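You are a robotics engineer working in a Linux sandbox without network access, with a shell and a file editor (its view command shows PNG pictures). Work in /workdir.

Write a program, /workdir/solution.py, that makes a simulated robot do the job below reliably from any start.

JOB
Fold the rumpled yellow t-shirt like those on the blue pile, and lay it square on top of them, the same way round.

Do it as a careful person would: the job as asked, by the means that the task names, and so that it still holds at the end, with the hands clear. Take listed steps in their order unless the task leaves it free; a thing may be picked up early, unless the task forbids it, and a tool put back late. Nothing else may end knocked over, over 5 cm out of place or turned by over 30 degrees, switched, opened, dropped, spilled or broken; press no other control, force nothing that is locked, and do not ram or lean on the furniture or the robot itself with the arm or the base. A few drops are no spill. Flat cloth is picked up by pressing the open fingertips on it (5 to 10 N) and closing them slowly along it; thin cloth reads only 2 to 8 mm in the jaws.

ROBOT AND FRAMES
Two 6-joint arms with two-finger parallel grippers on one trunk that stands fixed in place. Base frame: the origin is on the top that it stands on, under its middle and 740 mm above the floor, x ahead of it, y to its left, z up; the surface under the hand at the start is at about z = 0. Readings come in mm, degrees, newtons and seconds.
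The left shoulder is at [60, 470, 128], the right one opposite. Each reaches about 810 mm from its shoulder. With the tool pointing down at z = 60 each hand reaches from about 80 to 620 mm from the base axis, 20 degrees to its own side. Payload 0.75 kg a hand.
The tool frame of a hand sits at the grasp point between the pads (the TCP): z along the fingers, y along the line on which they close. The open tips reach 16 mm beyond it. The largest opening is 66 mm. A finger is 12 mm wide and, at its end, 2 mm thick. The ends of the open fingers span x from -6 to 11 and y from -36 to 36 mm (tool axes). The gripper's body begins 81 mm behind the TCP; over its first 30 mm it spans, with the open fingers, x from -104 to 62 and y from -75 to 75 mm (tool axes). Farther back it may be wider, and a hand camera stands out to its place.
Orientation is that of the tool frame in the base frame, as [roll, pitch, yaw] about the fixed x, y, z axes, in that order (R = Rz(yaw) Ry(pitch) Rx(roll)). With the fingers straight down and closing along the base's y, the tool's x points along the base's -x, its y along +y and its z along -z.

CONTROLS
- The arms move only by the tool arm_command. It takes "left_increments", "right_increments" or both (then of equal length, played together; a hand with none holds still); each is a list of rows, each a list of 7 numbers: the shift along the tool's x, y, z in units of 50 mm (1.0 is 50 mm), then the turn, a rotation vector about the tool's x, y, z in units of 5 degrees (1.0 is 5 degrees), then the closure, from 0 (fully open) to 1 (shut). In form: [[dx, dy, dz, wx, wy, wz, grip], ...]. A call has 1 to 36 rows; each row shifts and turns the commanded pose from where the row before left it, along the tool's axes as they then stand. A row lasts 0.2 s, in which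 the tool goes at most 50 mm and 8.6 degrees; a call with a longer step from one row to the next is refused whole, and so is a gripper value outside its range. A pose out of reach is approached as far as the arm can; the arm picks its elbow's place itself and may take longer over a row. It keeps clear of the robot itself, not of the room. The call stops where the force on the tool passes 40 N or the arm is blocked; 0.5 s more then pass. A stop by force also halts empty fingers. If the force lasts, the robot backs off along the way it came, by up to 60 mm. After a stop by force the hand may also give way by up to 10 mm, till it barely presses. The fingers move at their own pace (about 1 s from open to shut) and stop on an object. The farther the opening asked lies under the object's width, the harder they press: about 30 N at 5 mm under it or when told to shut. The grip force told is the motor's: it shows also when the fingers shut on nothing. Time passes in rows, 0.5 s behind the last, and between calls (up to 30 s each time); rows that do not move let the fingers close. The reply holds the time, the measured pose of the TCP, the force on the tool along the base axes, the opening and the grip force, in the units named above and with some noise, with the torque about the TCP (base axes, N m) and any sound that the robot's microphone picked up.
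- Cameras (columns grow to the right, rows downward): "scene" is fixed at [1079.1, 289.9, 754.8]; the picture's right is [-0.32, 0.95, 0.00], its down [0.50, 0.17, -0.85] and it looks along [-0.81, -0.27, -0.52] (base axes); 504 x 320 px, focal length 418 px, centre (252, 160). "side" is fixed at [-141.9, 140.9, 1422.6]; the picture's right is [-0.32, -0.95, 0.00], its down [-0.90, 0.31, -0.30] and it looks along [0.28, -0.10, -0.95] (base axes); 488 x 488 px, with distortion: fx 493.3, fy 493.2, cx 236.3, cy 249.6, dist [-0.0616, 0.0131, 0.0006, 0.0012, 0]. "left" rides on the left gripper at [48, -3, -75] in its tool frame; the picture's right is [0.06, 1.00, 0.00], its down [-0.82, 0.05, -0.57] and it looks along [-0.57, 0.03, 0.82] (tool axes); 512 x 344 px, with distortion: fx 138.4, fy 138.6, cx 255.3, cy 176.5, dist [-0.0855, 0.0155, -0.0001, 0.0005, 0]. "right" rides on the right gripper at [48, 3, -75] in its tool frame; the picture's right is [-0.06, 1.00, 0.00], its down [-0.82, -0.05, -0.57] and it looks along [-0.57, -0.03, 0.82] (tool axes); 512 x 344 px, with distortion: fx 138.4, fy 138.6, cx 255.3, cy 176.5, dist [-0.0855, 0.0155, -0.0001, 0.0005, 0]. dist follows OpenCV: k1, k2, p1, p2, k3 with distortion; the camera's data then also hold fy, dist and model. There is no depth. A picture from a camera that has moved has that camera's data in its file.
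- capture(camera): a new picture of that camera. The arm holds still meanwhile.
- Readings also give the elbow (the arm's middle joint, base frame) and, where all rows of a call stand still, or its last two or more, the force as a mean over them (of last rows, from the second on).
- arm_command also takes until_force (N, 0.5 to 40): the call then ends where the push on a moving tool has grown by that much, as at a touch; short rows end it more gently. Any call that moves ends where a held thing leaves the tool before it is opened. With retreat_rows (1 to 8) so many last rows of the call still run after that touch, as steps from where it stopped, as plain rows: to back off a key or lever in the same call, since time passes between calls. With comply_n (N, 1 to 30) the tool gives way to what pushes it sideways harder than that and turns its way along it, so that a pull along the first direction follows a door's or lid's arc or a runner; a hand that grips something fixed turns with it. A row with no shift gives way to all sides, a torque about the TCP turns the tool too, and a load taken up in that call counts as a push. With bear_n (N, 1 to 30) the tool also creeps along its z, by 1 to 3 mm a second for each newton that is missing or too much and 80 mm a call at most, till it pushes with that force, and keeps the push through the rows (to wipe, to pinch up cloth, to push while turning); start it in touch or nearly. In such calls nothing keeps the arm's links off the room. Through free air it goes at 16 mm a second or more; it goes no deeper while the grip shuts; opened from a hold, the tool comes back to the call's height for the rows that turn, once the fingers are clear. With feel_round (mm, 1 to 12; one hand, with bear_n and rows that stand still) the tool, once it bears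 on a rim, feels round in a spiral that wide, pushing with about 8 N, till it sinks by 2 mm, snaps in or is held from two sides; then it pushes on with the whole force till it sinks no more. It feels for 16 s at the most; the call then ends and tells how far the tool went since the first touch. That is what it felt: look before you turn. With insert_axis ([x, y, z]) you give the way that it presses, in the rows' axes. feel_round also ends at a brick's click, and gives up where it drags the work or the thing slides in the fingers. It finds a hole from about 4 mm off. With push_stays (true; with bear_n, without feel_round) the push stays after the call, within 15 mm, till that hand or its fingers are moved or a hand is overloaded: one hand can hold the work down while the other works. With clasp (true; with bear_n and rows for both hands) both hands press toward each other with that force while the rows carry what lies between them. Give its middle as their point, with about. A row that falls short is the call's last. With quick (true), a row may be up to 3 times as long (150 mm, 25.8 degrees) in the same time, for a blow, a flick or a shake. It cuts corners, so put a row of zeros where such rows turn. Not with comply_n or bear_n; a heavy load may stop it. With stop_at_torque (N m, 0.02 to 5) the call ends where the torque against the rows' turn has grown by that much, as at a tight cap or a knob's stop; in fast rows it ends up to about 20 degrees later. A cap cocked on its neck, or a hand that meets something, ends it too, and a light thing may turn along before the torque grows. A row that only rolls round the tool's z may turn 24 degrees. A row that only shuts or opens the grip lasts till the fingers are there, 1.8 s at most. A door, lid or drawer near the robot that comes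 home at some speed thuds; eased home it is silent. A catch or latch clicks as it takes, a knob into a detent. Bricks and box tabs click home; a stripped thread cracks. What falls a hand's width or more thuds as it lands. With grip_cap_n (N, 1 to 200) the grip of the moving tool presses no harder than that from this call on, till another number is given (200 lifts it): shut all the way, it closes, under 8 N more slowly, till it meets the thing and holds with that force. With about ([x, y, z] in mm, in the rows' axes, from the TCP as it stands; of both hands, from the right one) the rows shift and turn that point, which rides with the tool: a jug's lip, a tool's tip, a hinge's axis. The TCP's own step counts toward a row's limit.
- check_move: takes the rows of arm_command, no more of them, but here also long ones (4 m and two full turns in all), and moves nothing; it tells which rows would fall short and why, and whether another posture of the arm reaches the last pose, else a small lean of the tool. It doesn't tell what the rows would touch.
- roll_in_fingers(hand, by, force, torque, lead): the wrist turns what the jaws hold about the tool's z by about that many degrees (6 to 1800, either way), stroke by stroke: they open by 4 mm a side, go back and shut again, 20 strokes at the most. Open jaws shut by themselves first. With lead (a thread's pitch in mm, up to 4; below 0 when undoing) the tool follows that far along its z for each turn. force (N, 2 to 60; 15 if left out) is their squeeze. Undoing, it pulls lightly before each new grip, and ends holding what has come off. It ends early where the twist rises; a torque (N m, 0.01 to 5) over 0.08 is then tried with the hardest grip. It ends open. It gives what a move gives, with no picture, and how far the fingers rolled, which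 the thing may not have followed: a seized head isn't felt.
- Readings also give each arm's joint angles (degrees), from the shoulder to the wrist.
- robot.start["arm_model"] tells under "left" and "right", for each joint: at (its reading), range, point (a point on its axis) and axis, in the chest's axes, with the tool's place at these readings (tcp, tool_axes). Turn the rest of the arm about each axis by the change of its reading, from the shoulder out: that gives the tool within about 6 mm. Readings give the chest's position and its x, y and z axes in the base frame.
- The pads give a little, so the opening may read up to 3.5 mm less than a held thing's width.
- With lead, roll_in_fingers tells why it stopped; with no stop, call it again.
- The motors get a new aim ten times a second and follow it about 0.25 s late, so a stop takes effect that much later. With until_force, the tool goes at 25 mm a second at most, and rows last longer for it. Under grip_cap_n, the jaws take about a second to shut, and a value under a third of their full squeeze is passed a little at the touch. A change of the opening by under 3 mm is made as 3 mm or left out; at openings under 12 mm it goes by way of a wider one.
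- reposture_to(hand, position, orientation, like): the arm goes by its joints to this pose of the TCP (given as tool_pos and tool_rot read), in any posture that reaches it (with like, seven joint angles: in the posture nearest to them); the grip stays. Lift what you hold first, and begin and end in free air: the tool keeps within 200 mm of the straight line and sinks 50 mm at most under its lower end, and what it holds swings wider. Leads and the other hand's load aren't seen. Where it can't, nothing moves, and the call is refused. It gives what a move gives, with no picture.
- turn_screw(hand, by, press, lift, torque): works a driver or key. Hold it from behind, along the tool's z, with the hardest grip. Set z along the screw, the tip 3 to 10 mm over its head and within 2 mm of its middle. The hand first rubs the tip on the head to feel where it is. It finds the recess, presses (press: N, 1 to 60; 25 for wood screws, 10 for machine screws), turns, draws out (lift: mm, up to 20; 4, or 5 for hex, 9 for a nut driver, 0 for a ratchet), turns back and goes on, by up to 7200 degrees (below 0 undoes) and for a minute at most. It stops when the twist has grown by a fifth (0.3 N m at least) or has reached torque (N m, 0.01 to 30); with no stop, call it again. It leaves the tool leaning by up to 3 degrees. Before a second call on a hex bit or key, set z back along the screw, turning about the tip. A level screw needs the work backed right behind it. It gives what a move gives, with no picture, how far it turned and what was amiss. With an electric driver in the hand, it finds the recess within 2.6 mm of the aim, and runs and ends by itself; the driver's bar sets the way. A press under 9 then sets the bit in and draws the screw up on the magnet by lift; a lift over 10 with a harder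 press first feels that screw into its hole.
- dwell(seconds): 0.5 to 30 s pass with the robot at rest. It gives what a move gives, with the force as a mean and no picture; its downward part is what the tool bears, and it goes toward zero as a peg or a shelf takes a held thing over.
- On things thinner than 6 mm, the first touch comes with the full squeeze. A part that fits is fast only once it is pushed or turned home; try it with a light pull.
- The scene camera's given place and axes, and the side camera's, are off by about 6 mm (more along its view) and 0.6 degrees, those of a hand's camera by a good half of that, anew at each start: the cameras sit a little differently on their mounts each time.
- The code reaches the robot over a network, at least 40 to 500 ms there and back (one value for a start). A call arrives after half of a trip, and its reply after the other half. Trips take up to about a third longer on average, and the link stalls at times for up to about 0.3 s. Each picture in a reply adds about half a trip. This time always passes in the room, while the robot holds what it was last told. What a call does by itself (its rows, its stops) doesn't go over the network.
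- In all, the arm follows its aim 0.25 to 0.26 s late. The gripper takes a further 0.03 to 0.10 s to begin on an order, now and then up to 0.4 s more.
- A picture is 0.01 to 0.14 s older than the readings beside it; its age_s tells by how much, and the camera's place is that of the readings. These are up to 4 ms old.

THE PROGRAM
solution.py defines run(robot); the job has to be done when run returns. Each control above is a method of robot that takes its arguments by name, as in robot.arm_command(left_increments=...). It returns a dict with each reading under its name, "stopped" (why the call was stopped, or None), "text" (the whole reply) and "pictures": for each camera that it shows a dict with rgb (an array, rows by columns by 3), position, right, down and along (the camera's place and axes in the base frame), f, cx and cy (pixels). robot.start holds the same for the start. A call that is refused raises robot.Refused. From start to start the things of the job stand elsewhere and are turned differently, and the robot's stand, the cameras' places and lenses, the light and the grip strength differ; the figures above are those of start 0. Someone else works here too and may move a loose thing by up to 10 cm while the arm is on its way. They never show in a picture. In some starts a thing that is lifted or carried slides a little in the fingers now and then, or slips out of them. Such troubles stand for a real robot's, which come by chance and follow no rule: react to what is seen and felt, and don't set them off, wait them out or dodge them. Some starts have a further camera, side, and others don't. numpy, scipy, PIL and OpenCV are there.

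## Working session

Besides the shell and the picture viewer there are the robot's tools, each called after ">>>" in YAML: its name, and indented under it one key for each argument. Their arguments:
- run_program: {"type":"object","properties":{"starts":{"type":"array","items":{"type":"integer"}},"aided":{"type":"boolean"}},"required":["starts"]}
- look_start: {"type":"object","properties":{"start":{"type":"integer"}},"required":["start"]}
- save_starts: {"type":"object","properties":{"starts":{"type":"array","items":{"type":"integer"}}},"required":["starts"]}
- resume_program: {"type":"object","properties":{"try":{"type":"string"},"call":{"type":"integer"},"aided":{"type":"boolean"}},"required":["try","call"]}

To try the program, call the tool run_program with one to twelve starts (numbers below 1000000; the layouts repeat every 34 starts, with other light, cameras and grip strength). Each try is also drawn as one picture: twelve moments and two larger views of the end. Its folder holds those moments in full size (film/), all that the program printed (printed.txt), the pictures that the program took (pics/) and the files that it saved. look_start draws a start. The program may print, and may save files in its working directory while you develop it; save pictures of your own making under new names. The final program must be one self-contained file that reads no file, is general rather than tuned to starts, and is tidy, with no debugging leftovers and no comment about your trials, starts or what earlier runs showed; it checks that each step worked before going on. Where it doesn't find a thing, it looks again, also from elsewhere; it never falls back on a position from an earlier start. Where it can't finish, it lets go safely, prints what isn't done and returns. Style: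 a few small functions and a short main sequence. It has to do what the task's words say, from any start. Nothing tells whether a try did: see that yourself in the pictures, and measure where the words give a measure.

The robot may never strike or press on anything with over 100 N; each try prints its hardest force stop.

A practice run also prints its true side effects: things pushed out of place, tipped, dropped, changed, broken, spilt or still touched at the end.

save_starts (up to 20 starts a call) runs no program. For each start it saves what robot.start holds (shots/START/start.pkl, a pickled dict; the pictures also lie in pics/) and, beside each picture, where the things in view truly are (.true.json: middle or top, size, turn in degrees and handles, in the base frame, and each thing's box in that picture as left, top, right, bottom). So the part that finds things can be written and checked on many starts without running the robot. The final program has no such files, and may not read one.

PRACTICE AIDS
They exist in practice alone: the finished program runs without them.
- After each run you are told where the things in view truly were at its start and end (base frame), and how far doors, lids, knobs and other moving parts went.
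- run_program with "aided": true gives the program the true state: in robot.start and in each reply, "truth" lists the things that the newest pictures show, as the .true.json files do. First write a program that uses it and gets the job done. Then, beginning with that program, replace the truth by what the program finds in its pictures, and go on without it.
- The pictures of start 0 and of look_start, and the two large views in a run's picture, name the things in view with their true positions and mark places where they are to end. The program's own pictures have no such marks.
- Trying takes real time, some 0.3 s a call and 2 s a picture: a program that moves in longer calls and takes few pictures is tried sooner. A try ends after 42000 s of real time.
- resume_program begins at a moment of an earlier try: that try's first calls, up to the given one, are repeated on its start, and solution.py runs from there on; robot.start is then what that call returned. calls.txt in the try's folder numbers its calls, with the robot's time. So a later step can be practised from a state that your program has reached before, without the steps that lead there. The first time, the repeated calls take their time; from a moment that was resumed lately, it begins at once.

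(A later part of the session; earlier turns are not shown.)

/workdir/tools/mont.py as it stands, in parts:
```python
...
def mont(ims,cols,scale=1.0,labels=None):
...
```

View /workdir/view/a.png

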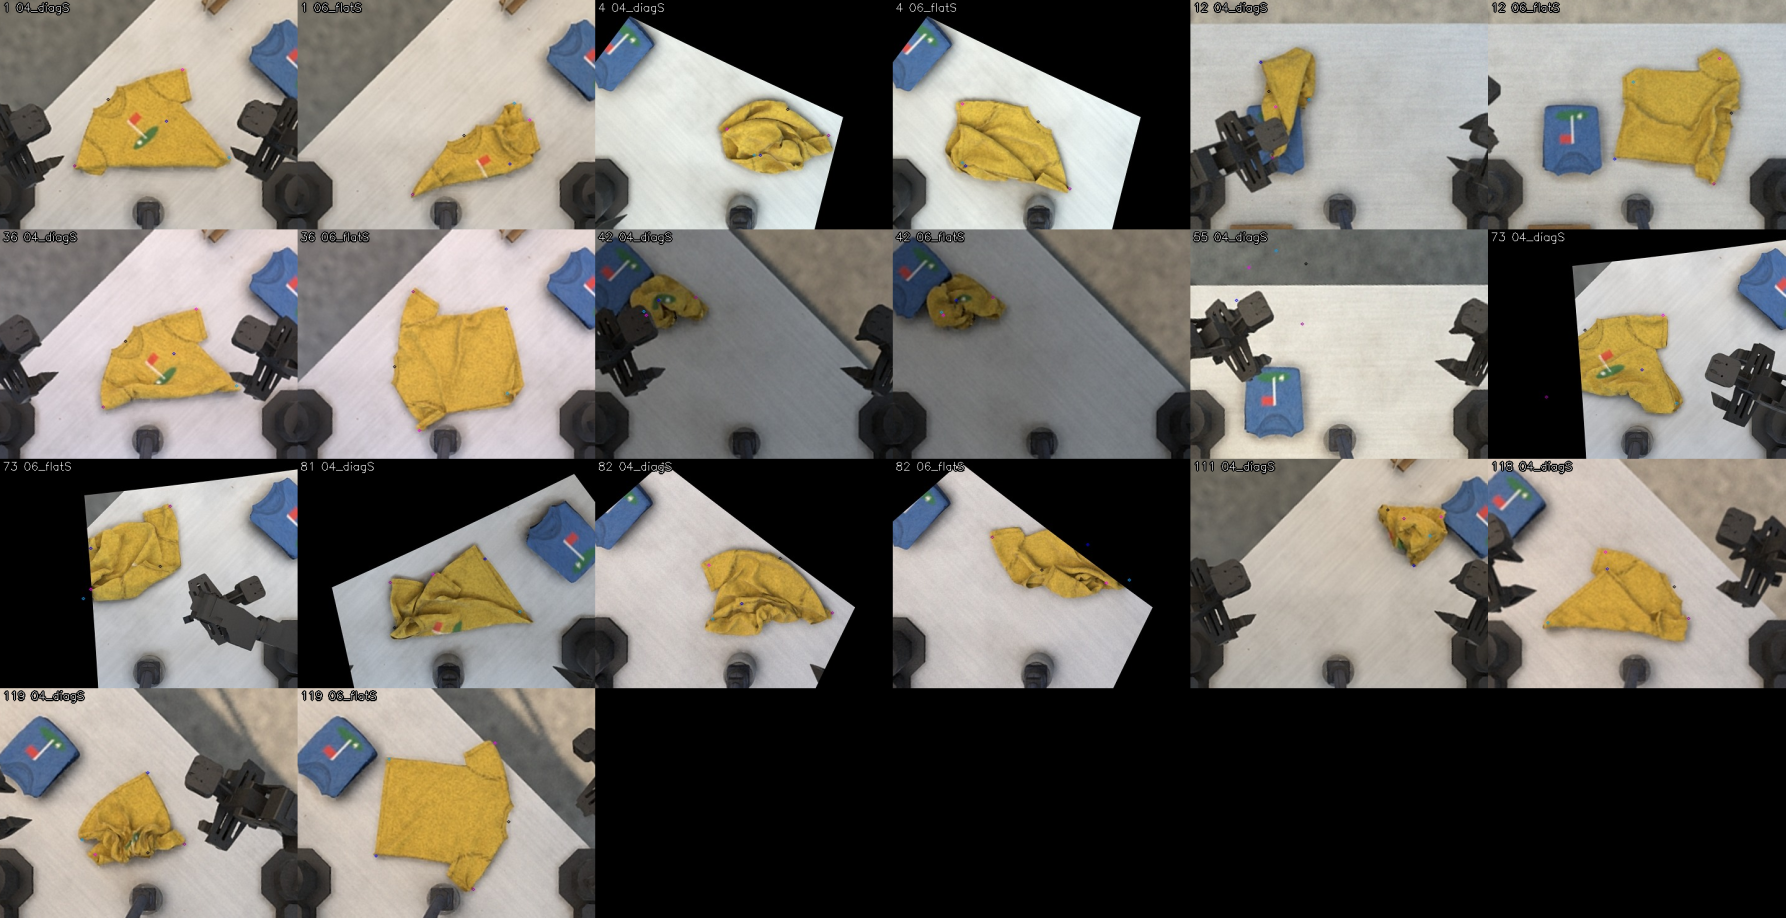

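```bash
cd /workdir; cat tools/cam.py tools/mont.py; ls runs/008_start119/pics | head -12; python3 - <<'E'
import sys,glob,cv2
sys.path.insert(0,'tools')
from mont import mont
S=[];L=[]
for s in (1,4,12,42,55,119):
    fs=sorted(glob.glob(f'runs/008_start{s}/pics/*left.png')+glob.glob(f'runs/008_start{s}/pics/*right.png'))
    for f in fs[2:4]:
        S.append(cv2.imread(f));L.append(f"{s} "+f.split('/')[-1])
cv2.imwrite('view/a.png',mont(S,4,0.9,L))
E
```

```text
import cv2,numpy as np,json,pickle
def project(p,P):
    P=np.asarray(P,float)
    d=P-np.asarray(p['position'])
    z=d@np.asarray(p['along']); z=np.where(z>1,z,np.nan)
    x=d@np.asarray(p['right'])/z;y=d@np.asarray(p['down'])/z
    if 'dist' in p:
        k1,k2,p1,p2,k3=p['dist'];r2=x*x+y*y;g=1+k1*r2+k2*r2*r2+k3*r2**3
        x,y=x*g+2*p1*x*y+p2*(r2+2*x*x),y*g+p1*(r2+2*y*y)+2*p2*x*y
    return np.stack([p['cx']+p['f']*x,p['cy']+p.get('fy',p['f'])*y],-1)
def top(p,x0=-400,x1=800,y0=-800,y1=800,s=3.,z=0):
    xs=np.arange(x1,x0,-s);ys=np.arange(y1,y0,-s)
    X,Y=np.meshgrid(xs,ys,indexing='ij')
    uv=np.nan_to_num(project(p,np.dstack([X,Y,X*0+z])),nan=-9).astype(np.float32)
    return cv2.remap(np.ascontiguousarray(p['rgb'][...,::-1]),uv[...,0],uv[...,1],cv2.INTER_CUBIC)
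def load(path):
    p=json.load(open(path[:-4]+'.json'));p['rgb']=cv2.imread(path)[...,::-1];return p
def start(s): return pickle.load(open(f'/workdir/shots/{s}/start.pkl','rb'))
import cv2,numpy as np
def mont(ims,cols,scale=1.0,labels=None):
    h=max(i.shape[0] for i in ims);w=max(i.shape[1] for i in ims)
    rows=(len(ims)+cols-1)//cols
    out=np.zeros((rows*h,cols*w,3),np.uint8)
    for k,i in enumerate(ims):
        i=i.copy()
        if i.ndim==2:i=np.dstack([i]*3)
        if labels: cv2.putText(i,str(labels[k]),(4,18),0,0.6,(0,0,0),3);cv2.putText(i,str(labels[k]),(4,18),0,0.6,(255,255,255),1)
        out[k//cols*h:k//cols*h+i.shape[0],k%cols*w:k%cols*w+i.shape[1]]=i
    if scale!=1: out=cv2.resize(out,None,fx=scale,fy=scale,interpolation=cv2.INTER_AREA if scale<1 else cv2.INTER_CUBIC)
    return out
000_left.json
000_left.png
000_right.json
000_right.png
000_scene.json
000_scene.png
000_side.json
000_side.png
002_left.json
002_left.png
003_right.json
003_right.png
```

View /workdir/view/a.png

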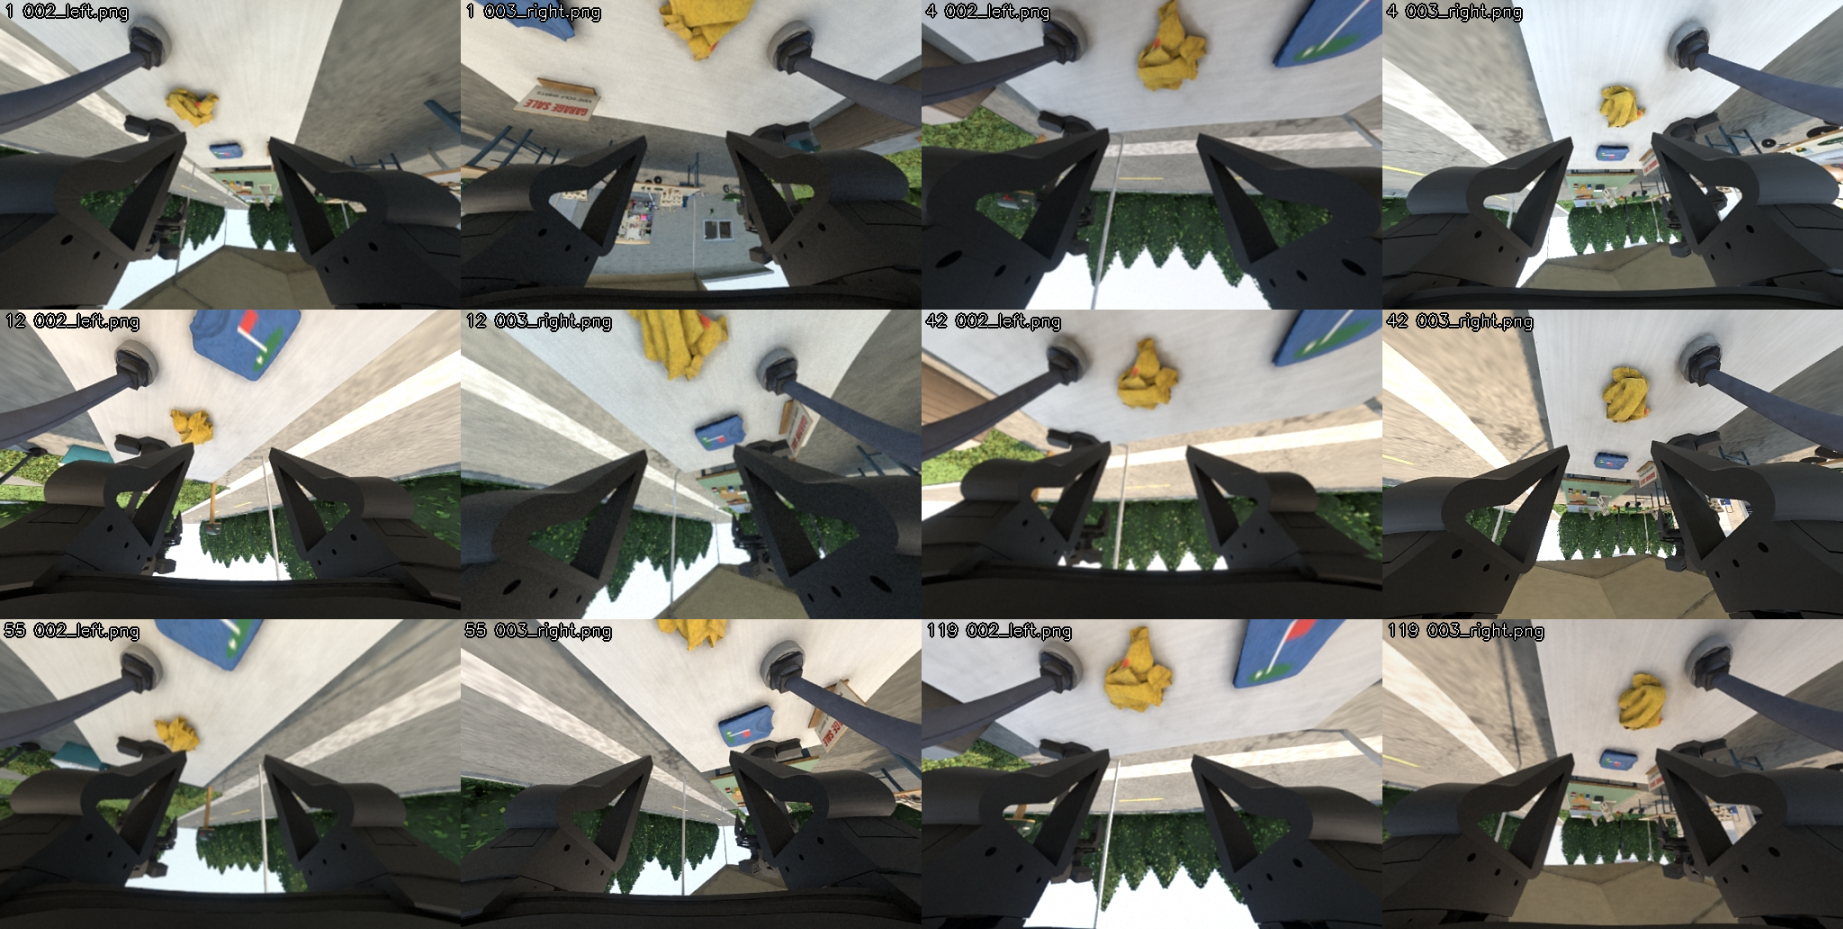

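```bash
cd /workdir && cat dev/base.py
```

```text
import cv2
import numpy as np
from scipy import ndimage
from scipy.spatial.transform import Rotation

cv2.setNumThreads(1)
HANDS = ("left", "right")
OTHER = {"left": "right", "right": "left"}
SIDE = {"left": 1, "right": -1}
SHOULDER = {h: np.array([60.0, 470.0 * SIDE[h], 128.0]) for h in HANDS}
UPPER_ARM, FOREARM, HAND = 306.0, 300.0, 216.0
DOWN = Rotation.from_euler("y", 180, degrees=True)
OPENING = 66.0
TIP = 16.0


def unit(v):
    v = np.asarray(v, float)
    return v / (np.linalg.norm(v) + 1e-9)


def heading(v):
    return np.degrees(np.arctan2(v[1], v[0]))


def direction(angle):
    return np.array([np.cos(np.radians(angle)), np.sin(np.radians(angle))])


def wrap(angle, period=360):
    return (angle + period / 2) % period - period / 2


def azimuth(hand, p):
    return heading(np.asarray(p[:2]) - SHOULDER[hand][:2])


def radius(hand, p):
    return np.linalg.norm(np.asarray(p)[..., :2] - SHOULDER[hand][:2], axis=-1)


def reachable(hand, p, axis):
    """Whether the fingertips get to p with the fingers along axis (one or many)."""
    wrist = p - HAND * axis - SHOULDER[hand]
    span = np.linalg.norm(wrist, axis=-1)
    flat = np.linalg.norm(wrist[..., :2], axis=-1)
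    bend = np.arccos(np.clip((span ** 2 + FOREARM ** 2 - UPPER_ARM ** 2) / (2 * span * FOREARM), -1, 1))
    rise = np.arctan2(wrist[..., 2], flat) - bend
    outward = (axis[..., :2] * wrist[..., :2]).sum(-1) / flat
    fold = np.degrees(np.arccos(np.clip(np.cos(rise) * outward + np.sin(rise) * axis[..., 2], -1, 1)))
    return (span < 588) & (fold < 116)


def attitude(hand, pose):
    """Tool orientation for pose = (x, y, z, yaw, pitch, roll), leaning outward as far as reach needs."""
    turn = Rotation.from_euler("ZYX", [pose[3], -pose[4], pose[5]], degrees=True) * DOWN
    hinge = np.append(direction(azimuth(hand, pose) - 90), 0)
    leans = Rotation.from_rotvec(np.arange(0, 125, 0.5)[:, None] * hinge, degrees=True)
    good = reachable(hand, np.asarray(pose[:3]), leans.apply(turn.apply([0, 0, 1])))
    if not good.any():
        raise ValueError("out of reach: %s %s" % (hand, np.round(pose)))
    return leans[int(good.argmax())] * turn


def at(xy, z, yaw, pitch=0.0, roll=0.0, gap=0.0):
    return np.array([xy[0], xy[1], z, yaw, pitch, roll, gap], float)


class Arms:
    """Drives both hands through waypoints (x, y, z, yaw, pitch, roll, gap)."""

    def __init__(self, robot):
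        self.robot, self.reading = robot, robot.start
        self.aim, self.way = {}, {}
        for hand in HANDS:
            self.resync(hand)

    def measured(self, hand):
        return (np.array(self.reading[hand + "_tool_pos"], float),
                Rotation.from_euler("xyz", self.reading[hand + "_tool_rot"], degrees=True))

    def gap(self, hand):
        return self.reading[hand + "_gripper_width"]

    def resync(self, hand):
        p, turn = self.aim[hand] = self.measured(hand)
        yaw, pitch, roll = (turn * DOWN.inv()).as_euler("ZYX", degrees=True)
        gap = self.way[hand][6] if hand in self.way else (self.gap(hand) if self.gap(hand) > 14 else 0)
        tip = p + turn.apply([0, 0, TIP])
        self.way[hand] = at(tip, tip[2], yaw, -pitch, roll, gap)

    def track(self, steps, speed, spin):
        """Rows of poses for the hands that move, as long as the robot allows."""
        hands = [h for h in HANDS if any(h in s for s in steps)]
        way, last, rows = dict(self.way), dict(self.aim), []
        for step in steps:
            goal = {h: np.asarray(step.get(h, way[h]), float) for h in hands}
            pace = step.get("speed", speed) * 0.2
            size = max(max(np.linalg.norm((goal[h] - way[h])[:3]), 5 * np.abs(goal[h] - way[h])[3:6].max()) for h in hands)
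            shares = np.linspace(0, 1, int(size / 25) + 2)
            cost, before = [0.0], last
            for share in shares[1:]:
                now = {h: self.place(h, way[h] + share * (goal[h] - way[h])) for h in hands}
                cost.append(cost[-1] + 1e-6 + max(max(np.linalg.norm(now[h][0] - before[h][0]) / pace,
                            np.degrees((before[h][1].inv() * now[h][1]).magnitude()) / spin) for h in hands))
                before = now
            count = max(int(np.ceil(cost[-1])), step.get("rows", 1))
            for share in np.interp(np.arange(1, count + 1) / count * cost[-1], cost, shares):
                between = {h: way[h] + share * (goal[h] - way[h]) for h in hands}
                last = {h: self.place(h, between[h]) for h in hands}
                rows.append((between, last))
            way.update(goal)
        return hands, rows

    @staticmethod
    def place(hand, way):
        turn = attitude(hand, way)
        return way[:3] - turn.apply([0, 0, TIP]), turn

    def move(self, *steps, speed=230, **options):
        """Plays the steps ({hand: waypoint}); False if the robot stopped on the way."""
        quick = 3 if options.get("quick") else 1
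        hands, rows = self.track(steps, speed, 7.5 * quick)
        increments = {h: [] for h in hands}
        aim = dict(self.aim)
        for way, poses in rows:
            spins = {h: (aim[h][1].inv() * poses[h][1]).as_rotvec(degrees=True) for h in hands}
            shifts = {h: poses[h][0] - aim[h][0] for h in hands}
            parts = int(max(max(np.linalg.norm(spins[h]) / 8.5, np.linalg.norm(shifts[h]) / 49.5) for h in hands) / quick) + 1
            for h in hands:
                for k in range(parts):
                    frame = aim[h][1] * Rotation.from_rotvec(spins[h] * k / parts, degrees=True)
                    row = np.r_[frame.inv().apply(shifts[h]) / 50 / parts, spins[h] / 5 / parts,
                                np.clip(1 - way[h][6] / OPENING, 0, 1)]
                    increments[h].append(row.tolist())
            aim.update(poses)
        for first in range(0, len(increments[hands[0]]), 36):
            chunk = {h + "_increments": increments[h][first:first + 36] for h in hands}
            self.reading = self.robot.arm_command(**chunk, **options)
            log_reading(self.reading, aim, hands)
            if self.reading["stopped"]:
                for h in hands:
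                    self.way[h][6] = OPENING * (1 - chunk[h + "_increments"][0][6])
                    self.resync(h)
                return False
        self.aim = aim
        self.way.update(rows[-1][0])
        for h in hands:
            error = self.measured(h)[0] - aim[h][0]
            if "bear_n" in options:
                self.aim[h] = (aim[h][0] + [0, 0, error[2] - 4], aim[h][1])
            elif np.linalg.norm(error) > 35:
                self.resync(h)
            else:
                self.aim[h] = (aim[h][0] + 0.6 * error, aim[h][1])
        return True

    def shifted(self, hand, dx=0.0, dy=0.0, dz=0.0, gap=None):
        way = self.way[hand] + [dx, dy, dz, 0, 0, 0, 0]
        way[6] = way[6] if gap is None else gap
        return way

    def picture(self, camera):
        return self.robot.capture(camera=camera)["pictures"][camera]


CELL = 2.0
X_TOP, Y_LEFT = 800.0, 700.0
GRID = np.dstack(np.meshgrid(np.arange(X_TOP, -250, -CELL), np.arange(Y_LEFT, -700, -CELL), indexing="ij")).astype(np.float32)


def to_cell(xy):
    xy = np.asarray(xy, float)
    return np.stack([(Y_LEFT - xy[..., 1]) / CELL, (X_TOP - xy[..., 0]) / CELL], -1)


def to_base(cell):
    cell = np.asarray(cell, float)
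    return np.stack([X_TOP - cell[..., 1] * CELL, Y_LEFT - cell[..., 0] * CELL], -1)


def project(picture, points):
    """Pixels of base-frame points; far outside the picture for those that it can't show."""
    rays = (points - np.float32(picture["position"])) @ np.float32([picture["right"], picture["down"], picture["along"]]).T
    depth = np.maximum(rays[..., 2], 1e-3)
    x, y = np.clip(rays[..., 0] / depth, -9, 9), np.clip(rays[..., 1] / depth, -9, 9)
    k1, k2, p1, p2, k3 = np.float32(picture.get("dist", np.zeros(5)))
    r2 = x * x + y * y
    gain = np.where(r2 < 6, 1 + r2 * (k1 + r2 * (k2 + r2 * k3)), 9)
    u = picture["cx"] + picture["f"] * (x * gain + 2 * p1 * x * y + p2 * (r2 + 2 * x * x))
    v = picture["cy"] + picture.get("fy", picture["f"]) * (y * gain + 2 * p2 * x * y + p1 * (r2 + 2 * y * y))
    return u.astype(np.float32), v.astype(np.float32)


def from_above(picture, z=3.0):
    """The picture laid on the plane at height z, and its pixels per cell (0 where unseen)."""
    u, v = project(picture, np.dstack([GRID, np.full(GRID.shape[:2], z, np.float32)]))
    rgb = picture["rgb"]
    top = cv2.remap(np.ascontiguousarray(rgb), u, v, cv2.INTER_CUBIC)
    (ur, uc), (vr, vc) = np.gradient(u), np.gradient(v)
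    inside = (u > 1) & (u < rgb.shape[1] - 2) & (v > 1) & (v < rgb.shape[0] - 2)
    return top, np.abs(ur * vc - uc * vr) * ndimage.binary_erosion(inside, iterations=2)


def view_pose(hand, target, height=400.0, gap=OPENING):
    """A pose from which the hand's camera has the target in the middle of its free view."""
    yaw = azimuth(hand, target)
    for pitch in range(0, 60, 3):
        xy = np.asarray(target) - direction(yaw) * (height * np.tan(np.radians(pitch + 3)) - 42)
        axis = np.append(direction(yaw) * np.sin(np.radians(pitch)), -np.cos(np.radians(pitch)))
        if reachable(hand, np.append(xy, height), axis) and radius(hand, xy) < 330 + max(0, 400 - height):
            break
    return at(xy, height, yaw, pitch, gap=gap)


def cloth_share(top):
    """0 on the table, 1 on the yellow shirt or its print."""
    r, g, b = np.moveaxis(top.astype(np.float32) + 4, 2, 0)
    return np.clip((1 - b / np.maximum(r, g) - 0.2) / 0.45, 0, 1) * (np.maximum(r, g) > 35)


def largest(mask):
    labels, count = ndimage.label(mask)
    return labels == 1 + np.bincount(labels.ravel(), minlength=2)[1:].argmax()


def outline(mask):
    contours = cv2.findContours(mask.astype(np.uint8), cv2.RETR_EXTERNAL, cv2.CHAIN_APPROX_NONE)[0]
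    return to_base(max(contours, key=len)[:, 0])
```

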